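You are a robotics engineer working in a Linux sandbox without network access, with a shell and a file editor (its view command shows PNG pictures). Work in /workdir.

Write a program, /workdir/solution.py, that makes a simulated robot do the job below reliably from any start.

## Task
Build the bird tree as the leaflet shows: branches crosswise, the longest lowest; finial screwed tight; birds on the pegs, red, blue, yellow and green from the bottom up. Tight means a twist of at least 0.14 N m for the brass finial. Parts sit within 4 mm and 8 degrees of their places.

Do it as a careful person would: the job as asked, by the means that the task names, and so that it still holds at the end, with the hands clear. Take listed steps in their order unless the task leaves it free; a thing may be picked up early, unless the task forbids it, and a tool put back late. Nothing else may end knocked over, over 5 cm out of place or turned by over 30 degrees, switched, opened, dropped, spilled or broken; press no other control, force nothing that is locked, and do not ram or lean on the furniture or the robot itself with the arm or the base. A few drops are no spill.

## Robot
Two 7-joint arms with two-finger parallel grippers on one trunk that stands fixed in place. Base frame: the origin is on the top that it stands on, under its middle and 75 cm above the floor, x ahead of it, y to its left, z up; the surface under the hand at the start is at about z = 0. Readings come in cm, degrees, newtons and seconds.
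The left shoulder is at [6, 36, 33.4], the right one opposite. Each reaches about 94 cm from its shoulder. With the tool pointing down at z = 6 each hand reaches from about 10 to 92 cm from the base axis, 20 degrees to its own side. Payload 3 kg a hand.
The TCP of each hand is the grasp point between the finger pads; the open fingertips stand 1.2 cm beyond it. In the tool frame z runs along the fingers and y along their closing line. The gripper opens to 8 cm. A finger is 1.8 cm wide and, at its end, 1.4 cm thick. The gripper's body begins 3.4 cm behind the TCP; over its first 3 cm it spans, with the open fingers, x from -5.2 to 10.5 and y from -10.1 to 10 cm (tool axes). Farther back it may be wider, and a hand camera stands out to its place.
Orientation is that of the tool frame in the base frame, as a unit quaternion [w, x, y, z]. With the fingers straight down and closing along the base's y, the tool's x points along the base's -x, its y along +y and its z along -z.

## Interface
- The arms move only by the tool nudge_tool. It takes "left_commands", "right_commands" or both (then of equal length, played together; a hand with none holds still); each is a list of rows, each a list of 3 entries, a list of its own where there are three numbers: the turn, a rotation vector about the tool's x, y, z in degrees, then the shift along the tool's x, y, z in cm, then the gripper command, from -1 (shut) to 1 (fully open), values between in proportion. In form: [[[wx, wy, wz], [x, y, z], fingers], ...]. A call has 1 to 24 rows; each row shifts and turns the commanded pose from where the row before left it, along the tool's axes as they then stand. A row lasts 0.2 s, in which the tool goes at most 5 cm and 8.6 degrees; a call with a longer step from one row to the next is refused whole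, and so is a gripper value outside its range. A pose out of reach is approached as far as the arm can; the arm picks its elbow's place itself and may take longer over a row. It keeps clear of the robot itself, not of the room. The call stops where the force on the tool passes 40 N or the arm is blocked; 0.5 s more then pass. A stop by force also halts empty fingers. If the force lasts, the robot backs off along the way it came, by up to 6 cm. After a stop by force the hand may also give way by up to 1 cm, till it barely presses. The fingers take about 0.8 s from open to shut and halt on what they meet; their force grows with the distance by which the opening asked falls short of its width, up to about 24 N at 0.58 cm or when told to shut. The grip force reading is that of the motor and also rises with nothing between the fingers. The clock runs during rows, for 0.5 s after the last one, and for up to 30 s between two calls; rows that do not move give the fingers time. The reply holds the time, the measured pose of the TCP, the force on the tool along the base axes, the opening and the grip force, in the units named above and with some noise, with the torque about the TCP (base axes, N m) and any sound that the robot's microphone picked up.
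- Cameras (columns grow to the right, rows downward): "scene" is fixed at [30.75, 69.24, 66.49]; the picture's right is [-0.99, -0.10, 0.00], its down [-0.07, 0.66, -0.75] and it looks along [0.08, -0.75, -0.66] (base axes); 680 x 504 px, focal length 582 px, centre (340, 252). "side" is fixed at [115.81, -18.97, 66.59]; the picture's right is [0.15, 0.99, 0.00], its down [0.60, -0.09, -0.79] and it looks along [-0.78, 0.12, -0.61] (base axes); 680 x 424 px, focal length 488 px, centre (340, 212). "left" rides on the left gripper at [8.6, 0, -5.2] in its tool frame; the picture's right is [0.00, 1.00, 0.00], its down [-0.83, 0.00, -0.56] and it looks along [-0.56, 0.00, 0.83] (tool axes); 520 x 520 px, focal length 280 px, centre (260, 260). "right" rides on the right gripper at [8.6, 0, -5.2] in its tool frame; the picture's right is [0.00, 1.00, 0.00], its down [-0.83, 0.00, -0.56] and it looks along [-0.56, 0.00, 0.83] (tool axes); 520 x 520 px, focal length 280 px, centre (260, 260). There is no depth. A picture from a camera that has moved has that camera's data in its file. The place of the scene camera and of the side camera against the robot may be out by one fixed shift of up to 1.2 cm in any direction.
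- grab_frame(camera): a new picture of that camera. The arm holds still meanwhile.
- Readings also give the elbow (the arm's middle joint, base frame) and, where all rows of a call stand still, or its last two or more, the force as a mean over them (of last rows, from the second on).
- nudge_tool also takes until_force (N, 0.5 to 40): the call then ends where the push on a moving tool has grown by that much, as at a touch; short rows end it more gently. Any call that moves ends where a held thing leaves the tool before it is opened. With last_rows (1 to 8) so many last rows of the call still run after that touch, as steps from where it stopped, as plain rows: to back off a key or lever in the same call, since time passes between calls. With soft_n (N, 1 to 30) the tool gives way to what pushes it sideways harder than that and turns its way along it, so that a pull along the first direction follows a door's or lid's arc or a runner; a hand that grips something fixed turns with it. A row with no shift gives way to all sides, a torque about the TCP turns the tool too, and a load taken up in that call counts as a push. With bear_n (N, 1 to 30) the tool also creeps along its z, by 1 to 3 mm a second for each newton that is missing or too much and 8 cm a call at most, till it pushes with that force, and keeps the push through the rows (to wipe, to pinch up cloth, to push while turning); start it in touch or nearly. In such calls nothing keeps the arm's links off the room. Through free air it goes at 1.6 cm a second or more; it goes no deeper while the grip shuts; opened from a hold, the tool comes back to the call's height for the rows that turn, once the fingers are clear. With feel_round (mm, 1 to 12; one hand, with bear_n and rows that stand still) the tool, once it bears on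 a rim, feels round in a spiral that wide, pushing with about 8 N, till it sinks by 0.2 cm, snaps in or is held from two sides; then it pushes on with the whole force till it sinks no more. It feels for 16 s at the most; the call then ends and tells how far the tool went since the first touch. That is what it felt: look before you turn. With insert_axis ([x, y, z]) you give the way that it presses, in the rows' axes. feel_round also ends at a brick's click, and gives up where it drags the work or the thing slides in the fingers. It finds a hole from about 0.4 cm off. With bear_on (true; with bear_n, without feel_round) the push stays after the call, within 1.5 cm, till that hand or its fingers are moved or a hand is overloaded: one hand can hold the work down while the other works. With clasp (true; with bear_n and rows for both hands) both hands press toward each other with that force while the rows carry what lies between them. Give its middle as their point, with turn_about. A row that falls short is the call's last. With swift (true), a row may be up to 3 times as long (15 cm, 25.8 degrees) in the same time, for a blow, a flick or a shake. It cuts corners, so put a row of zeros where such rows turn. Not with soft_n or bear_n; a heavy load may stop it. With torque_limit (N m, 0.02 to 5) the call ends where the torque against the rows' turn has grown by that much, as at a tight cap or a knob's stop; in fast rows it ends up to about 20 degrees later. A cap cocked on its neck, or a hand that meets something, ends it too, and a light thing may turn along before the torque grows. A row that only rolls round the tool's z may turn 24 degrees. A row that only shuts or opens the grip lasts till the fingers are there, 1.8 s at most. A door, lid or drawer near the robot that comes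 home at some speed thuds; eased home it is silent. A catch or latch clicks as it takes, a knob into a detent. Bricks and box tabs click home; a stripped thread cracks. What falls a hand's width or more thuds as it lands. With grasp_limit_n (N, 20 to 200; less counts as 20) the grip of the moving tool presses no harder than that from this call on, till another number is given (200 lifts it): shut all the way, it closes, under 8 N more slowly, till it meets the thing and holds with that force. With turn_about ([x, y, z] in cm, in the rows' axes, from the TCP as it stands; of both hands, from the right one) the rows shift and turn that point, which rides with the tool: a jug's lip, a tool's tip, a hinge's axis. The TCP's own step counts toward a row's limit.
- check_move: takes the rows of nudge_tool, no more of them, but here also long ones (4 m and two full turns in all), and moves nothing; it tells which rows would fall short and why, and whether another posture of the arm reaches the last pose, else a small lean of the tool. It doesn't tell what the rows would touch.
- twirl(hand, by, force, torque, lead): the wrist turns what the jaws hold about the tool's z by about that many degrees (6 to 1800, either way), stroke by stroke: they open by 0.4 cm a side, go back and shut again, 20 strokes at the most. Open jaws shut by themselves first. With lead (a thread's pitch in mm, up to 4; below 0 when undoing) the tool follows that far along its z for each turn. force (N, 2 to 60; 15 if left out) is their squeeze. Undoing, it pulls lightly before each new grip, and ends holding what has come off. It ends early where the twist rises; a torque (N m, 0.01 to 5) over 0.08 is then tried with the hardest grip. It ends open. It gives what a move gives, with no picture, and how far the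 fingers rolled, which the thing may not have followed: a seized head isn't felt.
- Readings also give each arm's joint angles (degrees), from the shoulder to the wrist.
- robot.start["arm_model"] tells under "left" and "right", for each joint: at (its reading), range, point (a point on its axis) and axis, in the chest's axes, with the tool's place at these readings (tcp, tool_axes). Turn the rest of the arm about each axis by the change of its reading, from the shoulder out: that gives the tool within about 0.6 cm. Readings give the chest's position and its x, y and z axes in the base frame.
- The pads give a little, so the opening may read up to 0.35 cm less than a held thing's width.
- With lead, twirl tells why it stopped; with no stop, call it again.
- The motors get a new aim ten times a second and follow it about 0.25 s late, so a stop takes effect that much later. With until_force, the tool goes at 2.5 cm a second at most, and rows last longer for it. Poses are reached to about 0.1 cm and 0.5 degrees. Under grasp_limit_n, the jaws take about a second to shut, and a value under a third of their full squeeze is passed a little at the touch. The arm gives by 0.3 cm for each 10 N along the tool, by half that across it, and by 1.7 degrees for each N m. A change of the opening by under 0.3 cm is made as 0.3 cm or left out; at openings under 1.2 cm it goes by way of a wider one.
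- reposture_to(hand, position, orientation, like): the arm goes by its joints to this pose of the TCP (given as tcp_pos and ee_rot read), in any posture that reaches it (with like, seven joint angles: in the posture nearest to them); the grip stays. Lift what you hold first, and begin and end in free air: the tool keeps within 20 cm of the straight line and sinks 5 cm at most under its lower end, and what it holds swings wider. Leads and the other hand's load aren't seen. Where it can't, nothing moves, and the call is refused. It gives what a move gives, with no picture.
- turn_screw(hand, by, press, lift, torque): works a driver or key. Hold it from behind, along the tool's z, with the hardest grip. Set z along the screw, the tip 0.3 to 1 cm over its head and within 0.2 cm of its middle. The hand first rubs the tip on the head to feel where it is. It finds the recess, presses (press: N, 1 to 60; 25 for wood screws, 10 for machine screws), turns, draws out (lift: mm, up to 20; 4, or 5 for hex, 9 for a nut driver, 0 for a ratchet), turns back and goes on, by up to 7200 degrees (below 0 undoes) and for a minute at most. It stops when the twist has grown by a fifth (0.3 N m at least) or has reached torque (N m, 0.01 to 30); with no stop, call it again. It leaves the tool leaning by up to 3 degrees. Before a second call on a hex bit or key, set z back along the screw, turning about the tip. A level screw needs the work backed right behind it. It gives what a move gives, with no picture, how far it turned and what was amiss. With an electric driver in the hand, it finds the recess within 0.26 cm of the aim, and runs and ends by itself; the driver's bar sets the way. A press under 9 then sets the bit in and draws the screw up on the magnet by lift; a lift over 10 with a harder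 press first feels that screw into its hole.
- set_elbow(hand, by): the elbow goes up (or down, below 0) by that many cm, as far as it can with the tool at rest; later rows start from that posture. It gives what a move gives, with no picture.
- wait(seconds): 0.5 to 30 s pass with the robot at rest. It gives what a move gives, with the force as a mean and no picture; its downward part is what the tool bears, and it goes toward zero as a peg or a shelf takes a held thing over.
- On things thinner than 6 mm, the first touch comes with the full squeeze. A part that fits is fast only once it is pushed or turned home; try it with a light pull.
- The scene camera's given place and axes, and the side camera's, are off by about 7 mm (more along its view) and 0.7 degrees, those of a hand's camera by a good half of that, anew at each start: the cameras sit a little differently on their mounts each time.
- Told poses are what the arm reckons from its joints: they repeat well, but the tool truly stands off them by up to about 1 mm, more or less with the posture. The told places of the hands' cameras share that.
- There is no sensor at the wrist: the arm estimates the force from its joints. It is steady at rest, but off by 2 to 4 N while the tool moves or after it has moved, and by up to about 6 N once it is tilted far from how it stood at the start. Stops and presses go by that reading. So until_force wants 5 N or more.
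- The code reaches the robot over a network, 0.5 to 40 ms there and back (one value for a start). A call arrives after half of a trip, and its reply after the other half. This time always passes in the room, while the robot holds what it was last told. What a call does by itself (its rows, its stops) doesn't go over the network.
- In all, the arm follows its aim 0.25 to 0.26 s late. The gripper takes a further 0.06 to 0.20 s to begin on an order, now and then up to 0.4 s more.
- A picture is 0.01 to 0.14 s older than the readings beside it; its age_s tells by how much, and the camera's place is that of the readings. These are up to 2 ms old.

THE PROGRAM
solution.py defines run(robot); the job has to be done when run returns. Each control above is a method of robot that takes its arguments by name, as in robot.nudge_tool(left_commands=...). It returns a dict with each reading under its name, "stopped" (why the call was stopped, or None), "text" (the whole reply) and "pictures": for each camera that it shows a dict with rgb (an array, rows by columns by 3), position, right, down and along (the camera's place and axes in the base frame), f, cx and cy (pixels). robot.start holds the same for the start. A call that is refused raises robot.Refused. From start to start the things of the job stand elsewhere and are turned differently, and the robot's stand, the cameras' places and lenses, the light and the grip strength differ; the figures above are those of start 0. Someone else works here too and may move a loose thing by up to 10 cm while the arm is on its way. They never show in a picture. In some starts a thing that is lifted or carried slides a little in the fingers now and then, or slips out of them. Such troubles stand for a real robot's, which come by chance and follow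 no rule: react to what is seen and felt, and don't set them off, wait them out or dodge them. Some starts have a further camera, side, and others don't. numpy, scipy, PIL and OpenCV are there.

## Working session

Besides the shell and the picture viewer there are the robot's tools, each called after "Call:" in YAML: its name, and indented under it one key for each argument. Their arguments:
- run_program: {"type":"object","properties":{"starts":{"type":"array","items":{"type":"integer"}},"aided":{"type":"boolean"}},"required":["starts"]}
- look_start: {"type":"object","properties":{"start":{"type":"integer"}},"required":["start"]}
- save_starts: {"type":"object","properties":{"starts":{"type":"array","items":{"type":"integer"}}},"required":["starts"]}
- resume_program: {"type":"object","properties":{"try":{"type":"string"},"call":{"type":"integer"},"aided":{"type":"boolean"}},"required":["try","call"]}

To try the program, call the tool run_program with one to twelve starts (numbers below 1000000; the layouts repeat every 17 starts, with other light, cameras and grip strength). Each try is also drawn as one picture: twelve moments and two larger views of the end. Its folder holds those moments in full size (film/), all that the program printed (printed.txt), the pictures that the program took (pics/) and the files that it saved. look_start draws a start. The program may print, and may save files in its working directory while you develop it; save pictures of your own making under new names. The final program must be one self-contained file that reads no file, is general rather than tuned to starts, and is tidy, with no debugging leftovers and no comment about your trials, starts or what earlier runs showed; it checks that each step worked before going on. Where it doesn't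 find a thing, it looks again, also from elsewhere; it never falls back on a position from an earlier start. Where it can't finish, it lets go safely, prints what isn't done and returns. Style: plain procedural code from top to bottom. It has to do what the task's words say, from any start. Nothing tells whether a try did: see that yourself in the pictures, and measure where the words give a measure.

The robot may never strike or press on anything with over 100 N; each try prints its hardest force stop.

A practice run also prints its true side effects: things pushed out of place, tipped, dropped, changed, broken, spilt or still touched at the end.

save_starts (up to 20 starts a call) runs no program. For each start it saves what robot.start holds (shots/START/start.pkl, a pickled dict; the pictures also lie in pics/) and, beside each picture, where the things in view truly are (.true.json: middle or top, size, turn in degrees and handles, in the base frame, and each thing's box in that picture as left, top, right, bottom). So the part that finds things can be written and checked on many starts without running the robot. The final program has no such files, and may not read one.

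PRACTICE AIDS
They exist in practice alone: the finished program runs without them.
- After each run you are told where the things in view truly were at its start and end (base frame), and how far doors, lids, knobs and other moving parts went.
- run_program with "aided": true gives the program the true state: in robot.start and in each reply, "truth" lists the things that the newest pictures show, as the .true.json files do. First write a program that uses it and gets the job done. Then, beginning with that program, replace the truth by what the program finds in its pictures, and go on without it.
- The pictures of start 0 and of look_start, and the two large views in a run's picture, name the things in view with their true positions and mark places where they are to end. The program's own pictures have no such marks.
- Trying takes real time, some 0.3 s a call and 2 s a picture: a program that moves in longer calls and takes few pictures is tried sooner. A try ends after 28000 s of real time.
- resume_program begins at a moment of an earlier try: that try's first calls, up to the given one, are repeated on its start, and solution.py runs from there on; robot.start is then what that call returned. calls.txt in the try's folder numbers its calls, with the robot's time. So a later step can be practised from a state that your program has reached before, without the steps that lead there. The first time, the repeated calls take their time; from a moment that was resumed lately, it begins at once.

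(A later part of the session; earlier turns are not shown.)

```bash
cd /workdir; cat src/c_arm.py
```

```text
# ---------------------------------------------------------------- the robot's body

CAMERA_MOUNT = shift(8.64, 0, -5.2) @ turn("y", -34.2) @ turn("z", 90)
EASY_POSTURE = np.array([0, 10, 0, 110, 0, 65, -45.0])
POSTURE_WEIGHTS = np.array([0.2, 0.2, 1.0, 0.1, 0.4, 0.2, 0.1])
ARM_RADII = np.array([7.5, 8.5, 7, 7, 4.5, 4.5, 6.5, 6, 6, 5.5, 5.5])


def tool_pose(hand):
    w, x, y, z = job.now[hand + "_ee_rot"]
    return shift(*job.now[hand + "_tcp_pos"]) @ spin(Rotation.from_quat([x, y, z, w]).as_rotvec(degrees=True))


def posture(hand):
    return np.array(job.now[hand + "_joint angles"], float)


def finger_boxes(opening):
    near = opening / 2
    return [block((-0.9, near, -1.2), (0.9, near + 1.4, 1.2), turn("z", side)) for side in (0, 180)] + \
           [block((-1.05, near + 0.4, -3.6), (1.05, near + 2.7, -1.2), turn("z", side)) for side in (0, 180)]


def hand_boxes(hand):
    """The gripper's body with its camera and the wrist's last link, in the tool frame."""
    return [block((-2.0, -10.2, -11.5), (2.0, 10.2, -3.4)),
            block((-5.2, -1.7, -8.2), (-2.0, 1.7, -4.4)),
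            block((-1.4, -1.4, -2.8), (1.4, 1.4, 0.1), CAMERA_MOUNT),
            block((0, -0.6, -0.6), (6.5, 0.6, 0.6), shift(2, 0, -9.7) @ turn("y", -26)),
            block((-3.2, -3.5, -10.5), (3.2, 3.5, -8.5)),
            block((-4.4, -4.4, -16), (4.4, 10, -10.4), turn("z", 0 if hand == "left" else 180))]


def finger_points(opening):
    return np.vstack([skin(box, 0.4) for box in finger_boxes(opening)])


def body_points(hand):
    return np.vstack([skin(box, 1.0 if k == 5 else 0.65) for k, box in enumerate(hand_boxes(hand))])


def arm_axes(hand, postures):
    """Points on the joint axes, their directions and the tool's pose, for many postures."""
    model = job.robot.start["arm_model"][hand]
    frame = np.tile(job.chest, (len(postures), 1, 1))
    points, axes = [], []
    for point, axis, change in zip(np.array(model["point"]), np.array(model["axis"]), (postures - model["at"]).T):
        points.append(frame[:, :3, :3] @ point + frame[:, :3, 3])
        axes.append(frame[:, :3, :3] @ axis)
        step = np.tile(np.eye(4), (len(postures), 1, 1))
        step[:, :3, :3] = Rotation.from_rotvec(np.outer(change, axis), degrees=True).as_matrix()
        step[:, :3, 3] = point - step[:, :3, :3] @ point
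        frame = frame @ step
    tool = shift(*model["tcp"])
    tool[:3, :3] = np.transpose(model["tool_axes"])
    return np.stack(points, 1), np.stack(axes, 1), frame @ tool


def arm_balls(hand, postures):
    """Centres of the balls that cover an arm from the upper arm to the wrist, and the tool's pose."""
    points, axes, tool = arm_axes(hand, postures)
    upper, elbow, wrist = points[:, 2], points[:, 3], points[:, 4]
    back = axes[:, 4] * np.sign(((elbow - wrist) * axes[:, 4]).sum(1, keepdims=True))
    strut, behind = wrist + 7.5 * axes[:, 5], tool[:, :3, 3] - 19.5 * tool[:, :3, 2]
    centres = [upper, elbow, wrist + 32 * back, wrist + 23 * back, strut + 16 * back, strut + 8 * back,
               strut, wrist, (wrist + behind) / 2, behind, behind - 5 * tool[:, :3, 2]]
    return np.stack(centres, 1), tool


def solve_arm(hand, goals, postures, relax=False):
    """Postures that reach the goals, from given ones on, and their ease: 1 is ample, below 0 is out of reach."""
    low, high = np.transpose(job.robot.start["arm_model"][hand]["range"])
    postures = np.array(postures, float)
    rounds = 45 if relax else 14
    for count in range(rounds):
        points, axes, tool = arm_axes(hand, postures)
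        twist = np.radians(np.einsum("nij,nj->ni", tool[:, :3, :3], rotation_between(tool, goals)))
        error = np.hstack([(goals[:, :3, 3] - tool[:, :3, 3]) / 30, twist])
        jacobian = np.concatenate([np.cross(axes, tool[:, None, :3, 3] - points) / 30, axes], 2)
        undo = jacobian @ inv(np.swapaxes(jacobian, 1, 2) @ jacobian + 0.003 * np.eye(6))
        step = np.degrees(np.einsum("nij,nj->ni", undo, error))
        if relax and count < rounds - 10:
            pull = 0.3 * POSTURE_WEIGHTS * (EASY_POSTURE - postures)
            pull += np.maximum(low + 28 - postures, 0) - np.maximum(postures - high + 28, 0)
            step += pull - np.einsum("nij,nkj,nk->ni", undo, jacobian, pull)
        postures += step * np.minimum(1, 25 / (np.abs(step).max(1, keepdims=True) + 1e-9))
        if relax:
            postures[:, 6] = (postures[:, 6] - EASY_POSTURE[6] + 180) % 360 - 180 + EASY_POSTURE[6]
        postures[:, :6] = np.clip(postures[:, :6], low[:6], high[:6])
    agility = np.linalg.svd(jacobian, compute_uv=False)[:, -1]
    leeway = np.minimum(postures - low, high - postures).min(1)
    return postures, np.where(norm(error, axis=1) < 0.004, np.minimum((agility - 0.08) / 0.08, (leeway - 2) / 10), -1)


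def best_postures(hand, goals, least_ease=0.5, steps=()):
    """For each goal an easy, free posture near the present one, and its cost (infinite if there is none).

    From that posture the tool can also make some steps along its own axes.
    """
    now = posture(hand)
    seeds = np.array([now, EASY_POSTURE, EASY_POSTURE + (0, 0, 0, 0, 80, 0, 0), EASY_POSTURE - (0, 0, 0, 0, 80, 0, 0)])
    repeated = np.repeat(goals, len(seeds), 0)
    postures, ease = solve_arm(hand, repeated, np.tile(seeds, (len(goals), 1)), relax=True)
    good = (ease > least_ease) & (arm_gap(hand, postures) > 1 + 2 * least_ease)
    for step in steps:
        if good.any():
            stepped, stepped_ease = solve_arm(hand, repeated[good] @ shift(*step), postures[good])
            ease[good] = np.minimum(ease[good], stepped_ease)
            good[good] = (stepped_ease > least_ease) & (arm_gap(hand, stepped) > 1 + least_ease)
    cost = np.sqrt(((postures - EASY_POSTURE) ** 2) @ POSTURE_WEIGHTS) / 60 + np.abs(postures - now).max(1) / 200
    cost = np.where(good, cost + 3 * np.maximum(1 - ease, 0), np.inf).reshape(len(goals), -1)
    return postures.reshape(len(goals), -1, 7)[np.arange(len(goals)), cost.argmin(1)], cost.min(1)


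def can_slide_to(hand, tools):
    """Whether an arm gets to each of some poses near by without taking up another posture."""
    return solve_arm(hand, tools, np.tile(posture(hand), (len(tools), 1)))[1] > 0.1


# ---------------------------------------------------------------- what is in the way

def obstacles(hand, without=None):
    """All that a hand must keep clear of: first the ground, then the robot, the leaflet and the parts.

    A hand that waits for its turn will find the other arm at rest.
    """
    other = HANDS[hand == "left"]
    centres, tool = arm_balls(other, (posture(other) if hand == job.moving else job.rest[other])[None])
    boxes = job.ground + job.fixed + job.unseen + job.leaflet
    boxes += [ball(centre, radius + 1) for centre, radius in zip(centres[0], ARM_RADII)]
    boxes += [(tool[0] @ frame, half, 1.0) for frame, half, _ in hand_boxes(other) + finger_boxes(8)]
    for part in job.parts:
        if part.pose is not None and part.hand is None and part is not without:
            boxes += part_boxes(part, part.pose)
    return boxes


def clustered(points):
    """Points in equally long groups that each lie close together, with the groups' centres and radii."""
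    cell = np.unique(np.floor(points / 3.5), axis=0, return_inverse=True)[1].ravel()
    groups = [points[cell == k] for k in range(cell.max() + 1)]
    groups = np.array([np.resize(group[first:first + 24], (24, 3))
                       for group in groups for first in range(0, len(group), 24)])
    centres = (groups.min(1) + groups.max(1)) / 2
    return groups, centres, norm(groups - centres[:, None], axis=2).max(1)


def least_gap(poses, cloud, boxes):
    """For each pose, the least distance from a clustered cloud that rides on it to some boxes, 3 at most."""
    groups, centres, radii = cloud
    least, placed, middle = np.full(len(poses), 3.0), apply(poses, centres), centres.mean(0)
    reach, middles = (norm(centres - middle, axis=1) + radii).max(), apply(poses, middle[None])[:, 0]
    for box in boxes:
        near = np.flatnonzero((gaps(middles, [box]) - reach < least) & (least > -0.3))
        if len(near):
            gap = gaps(placed[near], [box])
            least[near] = np.minimum(least[near], (gap + radii).min(1))
            pose, group = np.nonzero((gap - radii < least[near, None]) & (least[near, None] > -0.3))
            np.minimum.at(least, near[pose], gaps(apply(poses[near[pose]], groups[group]), [box]).min(1))
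    return least


def arm_gap(hand, postures):
    return (gaps(arm_balls(hand, postures)[0], obstacles(hand)) - ARM_RADII).min(1)


def carried_cloud(hand):
    """The hand as it is, with what it holds, as points in the tool frame."""
    points = [job.body[hand][0].reshape(-1, 3), finger_points(job.now[hand + "_width"])]
    for part in job.parts:
        if part.hand == hand:
            points += [skin(box, 0.8) for box in part_boxes(part, part.in_hand)]
    return clustered(np.unique(np.vstack(points), axis=0))


# ---------------------------------------------------------------- moving

def call(control, **arguments):
    reply = getattr(job.robot, control)(**arguments)
    job.now = {**job.now, **reply}
    return reply


def slide(hand, goal, pace=4.0, **options):
    """Moves the tool straight to a pose, by at most pace cm a row; tells why it stopped early, if so."""
    tool = job.aim[hand]
    way, twist = goal[:3, 3] - tool[:3, 3], rotation_between(tool, goal)
    count = int(max(1, np.ceil(norm(way) / pace), np.ceil(norm(twist) / 7)))
    rows = []
    for _ in range(count):
        rows.append([(twist / count).tolist(), (way @ tool[:3, :3] / count).tolist(), job.grip[hand]])
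        tool = tool @ spin(twist / count)
    rows.append([[0, 0, 0], [0, 0, 0], job.grip[hand]])
    for first in range(0, count, 24):
        reply = call("nudge_tool", **{hand + "_commands": rows[first:first + 24]}, **options)
        job.aim[hand] = tool_pose(hand)
        if reply["stopped"]:
            return reply["stopped"]
        if "out of reach" in reply["text"]:
            raise Setback("the %s arm fell short" % hand)
    job.aim[hand] = goal
    return None


def set_opening(hand, opening):
    job.grip[hand] = float(np.clip(opening / 4 - 1, -1, 1))
    call("nudge_tool", **{hand + "_commands": [[[0, 0, 0], [0, 0, 0], job.grip[hand]]]})
    return job.now[hand + "_width"]


def leg_is_free(hand, start, end, cloud, boxes):
    """Whether the straight way between two postures is free; it may begin and end close to things."""
    tools = arm_axes(hand, np.linspace(start, end, 9))[2]
    length = norm(np.diff(apply(tools, cloud[1]), axis=0), axis=2).max(1).sum()
    count = int(length / 1.5) + 3
    centres, tools = arm_balls(hand, np.linspace(start, end, count))
    line = np.linspace(tools[0, :3, 3], tools[-1, :3, 3], count)
    if norm(tools[:, :3, 3] - line, axis=1).max() > 17 or tools[:, 2, 3].min() < line[:, 2].min() - 3.5:
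        return False
    gap = np.minimum(least_gap(tools, cloud, boxes), (gaps(centres, boxes) - ARM_RADII).min(1))
    gone = np.linspace(0, length, count)
    wanted = np.minimum(gap[0] - 0.15 + 0.12 * gone, gap[-1] - 0.15 + 0.12 * gone[::-1])
    return (gap >= np.minimum(wanted, 1.8)).all()


def detours(hand, start):
    """A posture and others above, behind and beside it, through which a way may lead."""
    tool = arm_axes(hand, start[None])[2][0]
    home = job.chest[:3, 3] + job.robot.start["arm_model"][hand]["point"][0] - tool[:3, 3]
    home *= (1, 1, 0) / norm(home[:2])
    offsets = [(0, 0, rise) - back * tool[:3, 2] + inward * home
               for rise, back, inward in [(5, 0, 0), (0, 7, 0), (11, 0, 0), (8, 8, 0), (18, 0, 0), (18, 0, 10),
                                          (26, 0, 5), (34, 0, 12), (22, 0, -10)]]
    offsets += [(job.site @ turn("z", angle))[:3, 0] * 7 + (0, 0, 1) for angle in range(0, 360, 45)]
    postures, ease = solve_arm(hand, np.array([moved(tool, offset) for offset in offsets]), [start] * len(offsets))
    return np.vstack([start, postures[ease > 0.2]])


def find_way(hand, start, end):
    """The shortest free chain of postures between two, or None."""
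    cloud, boxes = carried_cloud(hand), obstacles(hand)
    stops = np.vstack([job.rest[hand], *(detours(hand, around) for around in (start, end, (start + end) / 2))])
    roomy = np.minimum(least_gap(arm_axes(hand, stops)[2], cloud, boxes), arm_gap(hand, stops)) > 1
    stops = np.vstack([start, end, stops[roomy]])
    lengths, free = np.abs(stops[:, None] - stops).max(2) + 10, np.eye(len(stops), dtype=bool)
    while True:
        onward = dijkstra(lengths, indices=1, return_predecessors=True)[1]
        if onward[0] < 0:
            return None
        chain = [0]
        while chain[-1] != 1:
            chain.append(onward[chain[-1]])
        for a, b in zip(chain, chain[1:]):
            free[a, b] = free[a, b] or leg_is_free(hand, stops[a], stops[b], cloud, boxes)
            if not free[a, b]:
                lengths[a, b] = lengths[b, a] = np.inf
                break
        else:
            return stops[chain[1:]]


def reposture(hand, pose, like):
    """Takes the arm by its joints to a pose; false if the robot refuses."""
    x, y, z, w = Rotation.from_matrix(pose[:3, :3]).as_quat()
    try:
        stopped = call("reposture_to", hand=hand, position=pose[:3, 3].tolist(), orientation=[w, x, y, z],
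                       like=like.tolist())["stopped"]
    except job.robot.Refused:
        return False
    job.aim[hand] = tool_pose(hand) if stopped else pose
    if stopped:
        raise Setback(stopped)
    return True


def travel(hand, goal, end):
    """Takes the arm through free air to a pose, which it reaches in a given posture; a refused leg is halved."""
    job.moving = hand
    way = find_way(hand, posture(hand), end)
    if way is None:
        raise Setback("no free way for the %s arm" % hand)
    for stop, pose in zip(way, [*arm_axes(hand, way)[2][:-1], goal]):
        if not reposture(hand, pose, stop):
            halfway = (posture(hand) + stop) / 2
            if not (reposture(hand, arm_axes(hand, halfway[None])[2][0], halfway) and reposture(hand, pose, stop)):
                raise Setback("the %s arm refused a move" % hand)


def go_to(hand, pose, steps):
    """Takes the tool to the first of some steps off a pose, in a posture from which it can slide to all of them."""
    park(HANDS[hand == "left"])
    job.tried, goal = (hand, pose), pose @ shift(*steps[0])
    end, cost = best_postures(hand, pose[None], 0, steps)
    if np.isinf(cost[0]):
        raise Setback("it is out of the %s arm's reach" % hand)
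    travel(hand, goal, solve_arm(hand, goal[None], end)[0][0])


def rest_pose(hand):
    return shift(38, 42 if hand == "left" else -42, 44) @ pointing(0)


def park(hand):
    if np.abs(posture(hand) - job.rest[hand]).max() > 8:
        travel(hand, rest_pose(hand), job.rest[hand])


def wake_up(robot):
    vars(job).clear()
    job.robot, job.now = robot, dict(robot.start)
    job.chest = shift(*robot.start["chest position"])
    job.chest[:3, :3] = np.transpose(robot.start["chest axes"])
    job.aim = {hand: tool_pose(hand) for hand in HANDS}
    job.grip = {hand: job.now[hand + "_width"] / 4 - 1 for hand in HANDS}
    job.lens, job.cast = {hand: np.eye(4) for hand in HANDS}, {}
    job.body = {hand: clustered(body_points(hand)) for hand in HANDS}
    job.rest = {hand: solve_arm(hand, rest_pose(hand)[None], [EASY_POSTURE], relax=True)[0][0] for hand in HANDS}
    job.ground = [block((-200, -200, -50), (200, 200, 0))]
    job.fixed = [block((-4, -4, -5), (4, 4, 120), rounding=3), block((-8, -8, -5), (8, 8, 12), rounding=5)]
    for side in (-36, 36):
        job.fixed += [block((-10, side - 9, -9), (14, side + 9, 30), rounding=8), ball((6, side, 33), 12)]
    job.parts, job.leaflet, job.unseen, job.failed, job.moving, job.tried = [], [], [], [], None, None
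```

```bash
cd /workdir; cat src/h_plan.py
```

```text
# ---------------------------------------------------------------- where each part belongs

JAW_ROOM, LOOK_BACK, AIM_BACK, STEP_ASIDE, HOVER, LONGEST_SLIDE = 0.6, 7.0, 4.0, 1.5, 1.5, 7.0
SHALLOW, DEAD_END = 5.0, 30.0
DRAG = 1.0  # Tightening the finial turns the branches back by this much.


def mate_of(part):
    """The thing that a part goes into or onto."""
    if part.kind in BIRD_COLOURS:
        return [other for other in job.parts if other.kind == "branch"][part.level]
    return job.base if part.kind == "stem" else job.parts[0]


def seats(part):
    """The poses in which a part is in its place, and how far above them it begins to go on."""
    mate, quarters = mate_of(part).pose, [turn("z", angle) for angle in range(0, 360, 90)]
    if part.kind == "stem":
        return mate @ shift(z=STEM_FOOT) @ np.array(quarters), BASE_TOP - STEM_FOOT
    forward = turn("z", heading_of(job.site[:, 0]) - heading_of(mate[:, 0]))
    if part.kind in BIRD_COLOURS:
        pegs = [mate @ peg @ forward for peg in mate_of(part).shape.pegs]
        perched = [other.pose for other in job.parts if other.kind == part.kind and other.built and other is not part]
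        return np.array([peg for peg in pegs if all(norm((peg - pose)[:3, 3]) > 4 for pose in perched)]), PEG_HEIGHT
    height = BASE_TOP - STEM_FOOT + part.level * (SPACER_HEIGHT + BRANCH_THICKNESS)
    turns = [turn("z", angle) for angle in range(0, 360, 15)]
    if part.kind == "finial":
        height = STEM_WOOD
    elif part.kind == "branch":
        height += SPACER_HEIGHT
        turns = [forward @ turn("z", DRAG) @ about for about in quarters[1 - part.level % 2::2]]
    else:
        turns = turns[::2] + [about @ shift(z=SPACER_HEIGHT) @ turn("x", 180) for about in turns[::2]]
    return mate @ shift(z=height) @ np.array(turns), STEM_LENGTH - height


# ---------------------------------------------------------------- choosing a grasp

def stem_grasps():
    """Each grasp is: how the part turns as the jaws close, the tool's pose on it then, its width there and a cost."""
    heights, pitches = (1.5, 4, 7, 10, 13, 16, 18), range(-120, -50, 10)
    for roll, z, side, pitch, back in product(range(-14, 15, 7), heights, range(0, 360, 90), pitches, (0.2, 0.5, 0.8)):
        yield (turn("z", roll), shift(z=z) @ pointing(side, pitch) @ shift(z=-back), 1.18,
               abs(roll) / 25 + abs(z - 10) / 10 + abs(pitch + 70) / 60 + back + SHALLOW * (abs(z - 10) > 4))


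def branch_grasps(shape):
    """By the hub, across an arm, over an arm's faces when it lies on its side, or by a peg."""
    spots = [x for x in (0, -2.7, 2.7, -4.5, 4.5, -6.5, 6.5) if abs(x) < shape.outline[0]]
    holds = [(shift(x, 0, z), 1.8 if x else 2.8, abs(x) / 4 + z - 1.4) for x in spots for z in (1.4, 1.7)]
    holds += [(shift(x, 0, 0.5) @ turn("x", side) @ shift(z=z), 1.0, abs(x) / 4 + z + 1)
              for x in (-3.2, 3.2) for side in (-90, 90) for z in (0, 0.6, 1.2)]
    for roll, (hold, width, cost), side, pitch in product((0, -9, 9, -18, 18), holds, (0, 180), range(-50, 40, 10)):
        yield shift(z=0.5) @ turn("x", roll) @ shift(z=-0.5), hold @ pointing(side, pitch), width, cost + abs(roll) / 22
    for peg, side in product(shape.pegs, range(45, 405, 45)):
        yield np.eye(4), peg @ shift(z=1.55) @ pointing(side), 0.36, SHALLOW + 2 * abs(np.cos(np.radians(side)))


def round_grasps(width, holds, step):
    """Across the axis, at some heights on it and with the tool drawn back by some way."""
    for (z, back), side, pitch in product(holds, np.arange(0, 360, step), np.arange(-180, 180, 7.5)):
        yield (np.eye(4), shift(z=z) @ pointing(side, pitch) @ shift(z=-back), width,
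               back / 2 + abs(z - holds[0][0]) / 3 + SHALLOW * (back > 1))


def end_grasps(length):
    """From end to end, for a part that lies against something."""
    for side, flip, pitch, back in product(range(0, 360, 15), (0, 180), (-30, 0, 20), (0.1, 0.6)):
        across = shift(z=length / 2) @ turn("z", side) @ turn("x", 90)
        yield np.eye(4), across @ pointing(flip, pitch) @ shift(z=-back), length, SHALLOW + 0.5


def bird_grasps(shape):
    """By the body where the fingers miss the tail, from tail to breast, or by the head."""
    body = list(round_grasps(2.75, [(1.1, 0.35), (1.1, 0.7), (1.4, 0.45), (0.65, 0.1), (1.1, 1.15), (0.65, 1.15)], 7.5))
    tail = clustered(skin(shape.boxes[2], 0.2))
    gap = least_gap(inv(np.array([grasp[1] for grasp in body])), tail, finger_boxes(2.75))
    yield from (grasp for grasp, room in zip(body, gap) if room > 0.08)
    offs, pitches = np.arange(-22.5, 23, 7.5), np.arange(-135, 136, 7.5)
    for off, flip, pitch, back in product(offs, (90, 270), pitches, (0, 0.4, 0.8)):
        lengthwise = shift(-0.4, 0, 1.85) @ turn("z", off) @ turn("y", -7)
        yield np.eye(4), lengthwise @ pointing(flip, pitch) @ shift(z=-back), 3.5, 1 + abs(off) / 12 + back
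    for side, flip, pitch in product(range(-45, 46, 15), (0, 180), range(-30, 31, 15)):
        head = shift(0.3, 0, 2.84) @ pointing(side + flip, pitch)
        yield np.eye(4), head @ shift(z=-0.75), 1.74, SHALLOW + 1 + abs(pitch) / 60
    yield from end_grasps(3.7)


def grasps_of(part):
    """A table of the grasps in which the hand is clear of the part itself.

    Those that cost SHALLOW or more are only good for moving it to a better spot.
    """
    shape = part.shape
    if not hasattr(shape, "grasps"):
        if part.kind == "stem":
            found = stem_grasps()
        elif part.kind == "spacer":
            holds = [(1.6, 0.1), (2.2, 0.1), (1.0, 0.1), (1.6, 0.6), (2.2, 0.6), (1.6, 1.1)]
            found = [*round_grasps(3.0, holds, 30), *end_grasps(SPACER_HEIGHT)]
        elif part.kind == "finial":
            holds = [(0.8, 0.3), (0.8, 0.65), (1.35, 0.4), (0.8, 1.05), (0.8, 1.35), (1.5, 1.05)]
            found = round_grasps(2.42, holds, 15)
        else:
            found = branch_grasps(shape) if part.kind == "branch" else bird_grasps(shape)
        roll, tool, width, cost = map(np.array, zip(*found))
        clear = np.min([least_gap(tool, job.body[hand], shape.boxes) for hand in HANDS], 0) > 0.35
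        shape.grasps = np.rec.fromarrays([roll @ tool, tool, width, cost], dtype=[
            ("taken", float, (4, 4)), ("held", float, (4, 4)), ("width", float), ("cost", float)])[clear]
    return shape.grasps


def committed(part):
    """Whether a little less room and reach will do, as for a part that is in the hand or cannot be taken otherwise."""
    return part.hand is not None or part.cramped


def room_for(hand, part, tools, widths, steps):
    """The least room that the opened hand has at some poses, each shifted by some steps along its own axes.

    Below zero it has too little. The part that it works on is not in its way.
    """
    boxes, room, slack = obstacles(hand, part), np.full(len(tools), 2.0), 0.15 * committed(part)
    ground, things = boxes[:len(job.ground)], boxes[len(job.ground):]
    for width in np.unique(widths):
        fingers, body = clustered(finger_points(width + JAW_ROOM)), job.body[hand]
        pairs = (fingers, ground, 0.12, 20), (body, ground, 0.3, 2), (body, things, 0.6, 1), (fingers, things, 0.25, 2)
        for step, (cloud, near, margin, gain) in product(steps, pairs):
            some = np.flatnonzero((widths == width) & (room > 0))
            gap = least_gap(tools[some] @ shift(*step), cloud, near)
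            room[some] = np.minimum(room[some], gain * (gap - margin + slack))
    return room


def sidesteps(back):
    """The least steps from a part to where the hand looks at it from either side."""
    return [(0, side * STEP_ASIDE, -back) for side in (-1, 1)]


def way_out(back):
    return [(0, 0, -z) for z in np.arange(0, back, 2)] + sidesteps(back)


def tightness(room):
    return np.where(room > 0, 0.35 / (np.abs(room) + 0.25), np.inf)


def with_reach(hand, part, tools, cost, back):
    """Adds the cost of the arm's posture to those of tool poses; infinite out of reach or after two failures there."""
    failures = sum((norm((tools - pose)[:, :3, 3], axis=1) < 3) & (norm((tools - pose)[:, :3, :3], axis=(1, 2)) < 0.45)
                   for who, pose in job.failed if who == hand)
    cost = cost + np.where(failures > 1, np.inf, 2 * failures)
    some = np.flatnonzero(np.isfinite(cost))
    if len(some):
        keys = np.hstack([np.round(tools[some, :3, 3] / 2.5), np.round(tools[some, :3, :2].reshape(-1, 6) * 4)])
        _, first, alike = np.unique(keys + 0.0, axis=0, return_index=True, return_inverse=True)
        least_ease = 0.45 - 0.35 * committed(part)
        postures, effort = best_postures(hand, tools[some[first]], least_ease, sidesteps(back))
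        cost[some] += effort[alike.ravel()]
        postures = postures[alike.ravel()]
        for step in [(0, 0, 0), *sidesteps(back)]:
            some, postures = some[np.isfinite(cost[some])], postures[np.isfinite(cost[some])]
            if len(some):
                postures, ease = solve_arm(hand, tools[some] @ shift(*step), postures)
                cost[some[(ease < 0.6 * least_ease) | (arm_gap(hand, postures) < 1 + least_ease)]] = np.inf
    return cost


def ground_costs(hand, part, tools, widths):
    """What it costs to take up or put down a part with the tool at some poses."""
    cost = np.full(len(tools), np.inf)
    down = np.flatnonzero(tools[:, 2, 2] < -0.45)
    cost[down] = tightness(room_for(hand, part, tools[down], widths[down], way_out(LOOK_BACK))) + 1 + tools[down, 2, 2]
    return with_reach(hand, part, tools, cost, LOOK_BACK)


def raised(tools, seat, height):
    """Tool poses shifted along the way in which a part goes onto its seat."""
    tools = np.array(tools)
    tools[..., :3, 3] += np.multiply.outer(height, seat[:3, 2])
    return tools


def mount_costs(hand, part, held, widths):
    """For each way to hold a part and each of its seats: the cost, and how high above the seat it is let go."""
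    poses, entry = seats(part)
    tools = (poses @ held[:, None]).reshape(-1, 4, 4)
    keys = np.column_stack([tools[:, :3].reshape(-1, 12), np.repeat(widths, len(poses))]).round(2)
    _, first, alike = np.unique(keys + 0.0, axis=0, return_index=True, return_inverse=True)
    tools, widths = tools[first], np.repeat(widths, len(poses))[first]
    room, drop = np.where(tools[:, 2, 2] < 0.2, 2.5, -1.0), np.full(len(tools), np.inf)
    if part.kind == "finial":
        room[tools[:, :3, 2] @ poses[0, :3, 2] > -0.9985] = -1
    some = np.flatnonzero(room > 0)
    room[some] = room_for(hand, part, raised(tools[some], poses[0], entry + HOVER), widths[some], way_out(AIM_BACK))
    cost = np.full(len(tools), np.inf)
    longest = min(LONGEST_SLIDE, max(entry - 3, 0))
    highest = {"spacer": longest, "branch": longest, "finial": 0.5}.get(part.kind, 0.0)
    for height in sorted({*np.arange(0, entry + 1, 1.0), highest})[::-1]:
        some = np.flatnonzero(room > 0)
        lowered = raised(tools[some], poses[0], height)
        room[some] = np.minimum(room[some], room_for(hand, part, lowered, widths[some], [(0, 0, 0)]))
        if height <= highest:
            here = tightness(np.minimum(room[some], room_for(hand, part, lowered, widths[some], way_out(AIM_BACK)[1:])))
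            better = here + 0.15 * height < cost[some]
            cost[some[better]], drop[some[better]] = here[better] + 0.15 * height, height
    cost += 0.8 * np.maximum(0.5 - tools[:, 2, 0], 0)
    cost = with_reach(hand, part, raised(tools, poses[0], entry + HOVER), cost, AIM_BACK)
    return cost[alike].reshape(len(held), len(poses)), drop[alike].reshape(len(held), len(poses))


def free_spots(part):
    """Clear places on the board, well apart from each other, the roomiest first."""
    spots = np.array(table_spots((-9, -4, 0, 4, 10.5), range(-38, 39, 4))) + (0, 0, BOARD_TOP)
    room = gaps(spots[:, None] + [(0, 0, 2), (0, 0, 8)], obstacles("left", part)[2:]).min(1)
    merit = np.where(room > 4, np.minimum(room, 11) - norm(spots[:, :2] - (48, 0), axis=1) / 7, -np.inf)
    chosen = []
    while len(chosen) < 3 and np.isfinite(merit.max()):
        chosen.append(spots[merit.argmax()])
        merit[norm(spots - chosen[-1], axis=1) < 9] = -np.inf
    return chosen


def ways_to_rest(part, upright):
    """Each way is: how the part comes to rest, how far it is tilted off that when let go, and how high.

    A part that is let go a little tilted rights itself. A lying bird may be rolled to get its tail out of the way.
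    """
    if upright:
        tilts = {"stem": [], "branch": [0]}.get(part.kind, [0, -6, 6, -12, 12, -18, 18, -24, 24])
        return [(np.eye(4), tilt, 0.05) for tilt in tilts]
    rolls = (0, -27, 27) if part.kind in BIRD_COLOURS and lean_of(part.pose) > 60 else [0]
    attitude = moved(part.pose, -part.pose[:3, 3])
    return [(attitude @ turn("z", roll), 0, height) for roll in rolls for height in (0.1, 0.7)]


def resting_poses(part, spot, attitude):
    lowest = apply(attitude, part.shape.corners - part.shape.middle)[:, 2].min()
    turns = np.array([turn("z", angle) for angle in range(0, 360, 30)])
    return shift(*spot) @ shift(z=-lowest) @ turns @ attitude @ shift(*-part.shape.middle)


def useful_grasps(part, spot, attitude):
    """For each hand, the best grasps on a part that rests in the open, and what it costs to go on from them."""
    key, pose = tuple(attitude[:3, :3].round(1).ravel()), resting_poses(part, np.array([150, 0, 0]), attitude)[0]
    if key not in job.worked_out:
        grasps = grasps_of(part)
        grasps = grasps[((pose @ grasps.taken)[:, 2, 2] < -0.6) & (grasps.cost < SHALLOW)]
        grasps = grasps[room_for("left", part, pose @ grasps.taken, grasps.width, [(0, 0, 0)]) > 0]
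        job.worked_out[key] = []
        for hand in HANDS:
            cost = mount_costs(hand, part, grasps.held, grasps.width)[0].min(1, initial=np.inf)
            if lean_of(attitude) > 10:
                some = np.argsort(grasps.cost + 8 * grasps.held[:, 2, 2])[:30]
                righting = putting_costs(hand, part, grasps.held[some], grasps.width[some], spot, True)[0]
                cost[some] = np.minimum(cost[some], righting)
            best = np.argsort(cost + grasps.cost)[:min(25, np.isfinite(cost).sum())]
            job.worked_out[key].append((hand, grasps[best], (cost + grasps.cost)[best]))
    return job.worked_out[key]


def onward_costs(part, spot, attitude):
    """For each resting pose on a spot, what it costs to get the part from there onto its seat."""
    key, poses = (part.name, *attitude[:3, :3].round(1).ravel(), *spot.round()), resting_poses(part, spot, attitude)
    if key not in job.worked_out:
        least = np.full(len(poses), DEAD_END if part is job.due else 0.0)
        for hand, grasps, cost in useful_grasps(part, spot, attitude) if part is job.due else []:
            tools = (poses[:, None] @ grasps.taken).reshape(-1, 4, 4)
            taking = ground_costs(hand, part, tools, np.tile(grasps.width, len(poses))).reshape(len(poses), len(grasps))
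            least = np.minimum(least, (cost + taking).min(1, initial=np.inf))
        body = clustered(np.vstack([skin(box, 1) for box in part.shape.boxes]))
        job.worked_out[key] = np.where(least_gap(poses, body, obstacles("left", part)[2:]) > 1.5, least, np.inf)
    return job.worked_out[key]


def putting_costs(hand, part, held, widths, spot, upright):
    """For each way to hold a part: the least cost to leave it on a spot and go on from there, and the tool's pose."""
    best, chosen = np.full(len(held), np.inf), np.array(held)
    for attitude, tilt, height in ways_to_rest(part, upright):
        poses = resting_poses(part, spot, attitude)
        costs = onward_costs(part, spot, attitude) + abs(tilt) / 6 + 2 * height
        some = np.flatnonzero(best > 2 + costs.min())
        if len(some):
            tools = poses[:, None] @ np.array([spin(tilt * tool[:3, 1]) @ tool for tool in held[some]])
            tools[..., 2, 3] += spot[2] + height - apply(tools[0] @ inv(held[some]), part.shape.corners)[..., 2].min(1)
            cost = ground_costs(hand, part, tools.reshape(-1, 4, 4), np.tile(widths[some], len(poses)))
            cost = cost.reshape(len(poses), -1) + costs[:, None]
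            better = cost.min(0) < best[some]
            best[some[better]] = cost.min(0)[better]
            chosen[some[better]] = tools[cost.argmin(0), np.arange(len(some))][better]
    return best, chosen


def stopovers(part):
    """Where and whether upright to put a part down for a new grasp, the better choices first."""
    return [(spot, upright) for upright, spot in product((True, False), free_spots(part))]


def choose_grasp(part, hands, like=None):
    """The hand and grasp with which a loose part gets onto its seat, or else onto a spot from which it does.

    With like, only grasps that are turned much like that pose count.
    """
    options = []
    for hand in hands:
        grasps = grasps_of(part)
        if like is not None:
            tools = part.pose @ grasps.taken
            grasps = grasps[(norm(rotation_between(like, tools), axis=1) < 20) & can_slide_to(hand, tools)]
        cost = ground_costs(hand, part, part.pose @ grasps.taken, grasps.width) + grasps.cost
        options.append((hand, grasps[np.isfinite(cost)], cost[np.isfinite(cost)]))
    best = (np.inf, None, None)
    for spot, upright in [(None, None)] * (part is job.due) + stopovers(part):
        for hand, grasps, cost in options:
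            if spot is None:
                some = np.flatnonzero(grasps.cost < SHALLOW)
            else:
                some = np.argsort(cost + 5 * upright * np.maximum(grasps.held[:, 2, 2], -0.75))[:40]
            if len(some):
                grasps = grasps[some]
                cost = cost[some] + (mount_costs(hand, part, grasps.held, grasps.width)[0].min(1) if spot is None
                                     else putting_costs(hand, part, grasps.held, grasps.width, spot, upright)[0])
                best = min(best, (cost.min(), hand, grasps[cost.argmin()]), key=lambda option: option[0])
        if best[0] < DEAD_END:
            break
    return best[1:]


def can_take(part):
    grasps = grasps_of(part)
    return any(np.isfinite(ground_costs(hand, part, part.pose @ grasps.taken, grasps.width)).any() for hand in HANDS)


def next_to_take(part):
    """A loose part itself, or else a neighbour that has to be moved out of its way first."""
    part.cramped = False
    if can_take(part):
        return part
    body = np.vstack([skin(box, 1) for box in part_boxes(part, part.pose)])
    loose = [other for other in job.parts if other is not part and other.pose is not None and not other.built]
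    loose = sorted(loose, key=lambda other: gaps(body, part_boxes(other, other.pose)).min())[:3]
    for count, neighbour in enumerate(loose, 1):
        poses = [other.pose for other in loose[:count]]
        for other in loose[:count]:
            other.pose = None
        helps = can_take(part)
        for other, pose in zip(loose, poses):
            other.pose = pose
        if helps and can_take(neighbour):
            return neighbour
    part.cramped = True
    return part


def choose_stopover(part):
    """The tool's pose for putting a held part down and whether it then stands; no pose if there is no room."""
    best = (np.inf, None, None)
    for spot, upright in stopovers(part):
        cost, tools = putting_costs(part.hand, part, inv(part.in_hand)[None], np.array([part.width]), spot, upright)
        best = min(best, (cost[0], tools[0], upright), key=lambda option: option[0])
        if best[0] < DEAD_END:
            break
    return best[1:]
```

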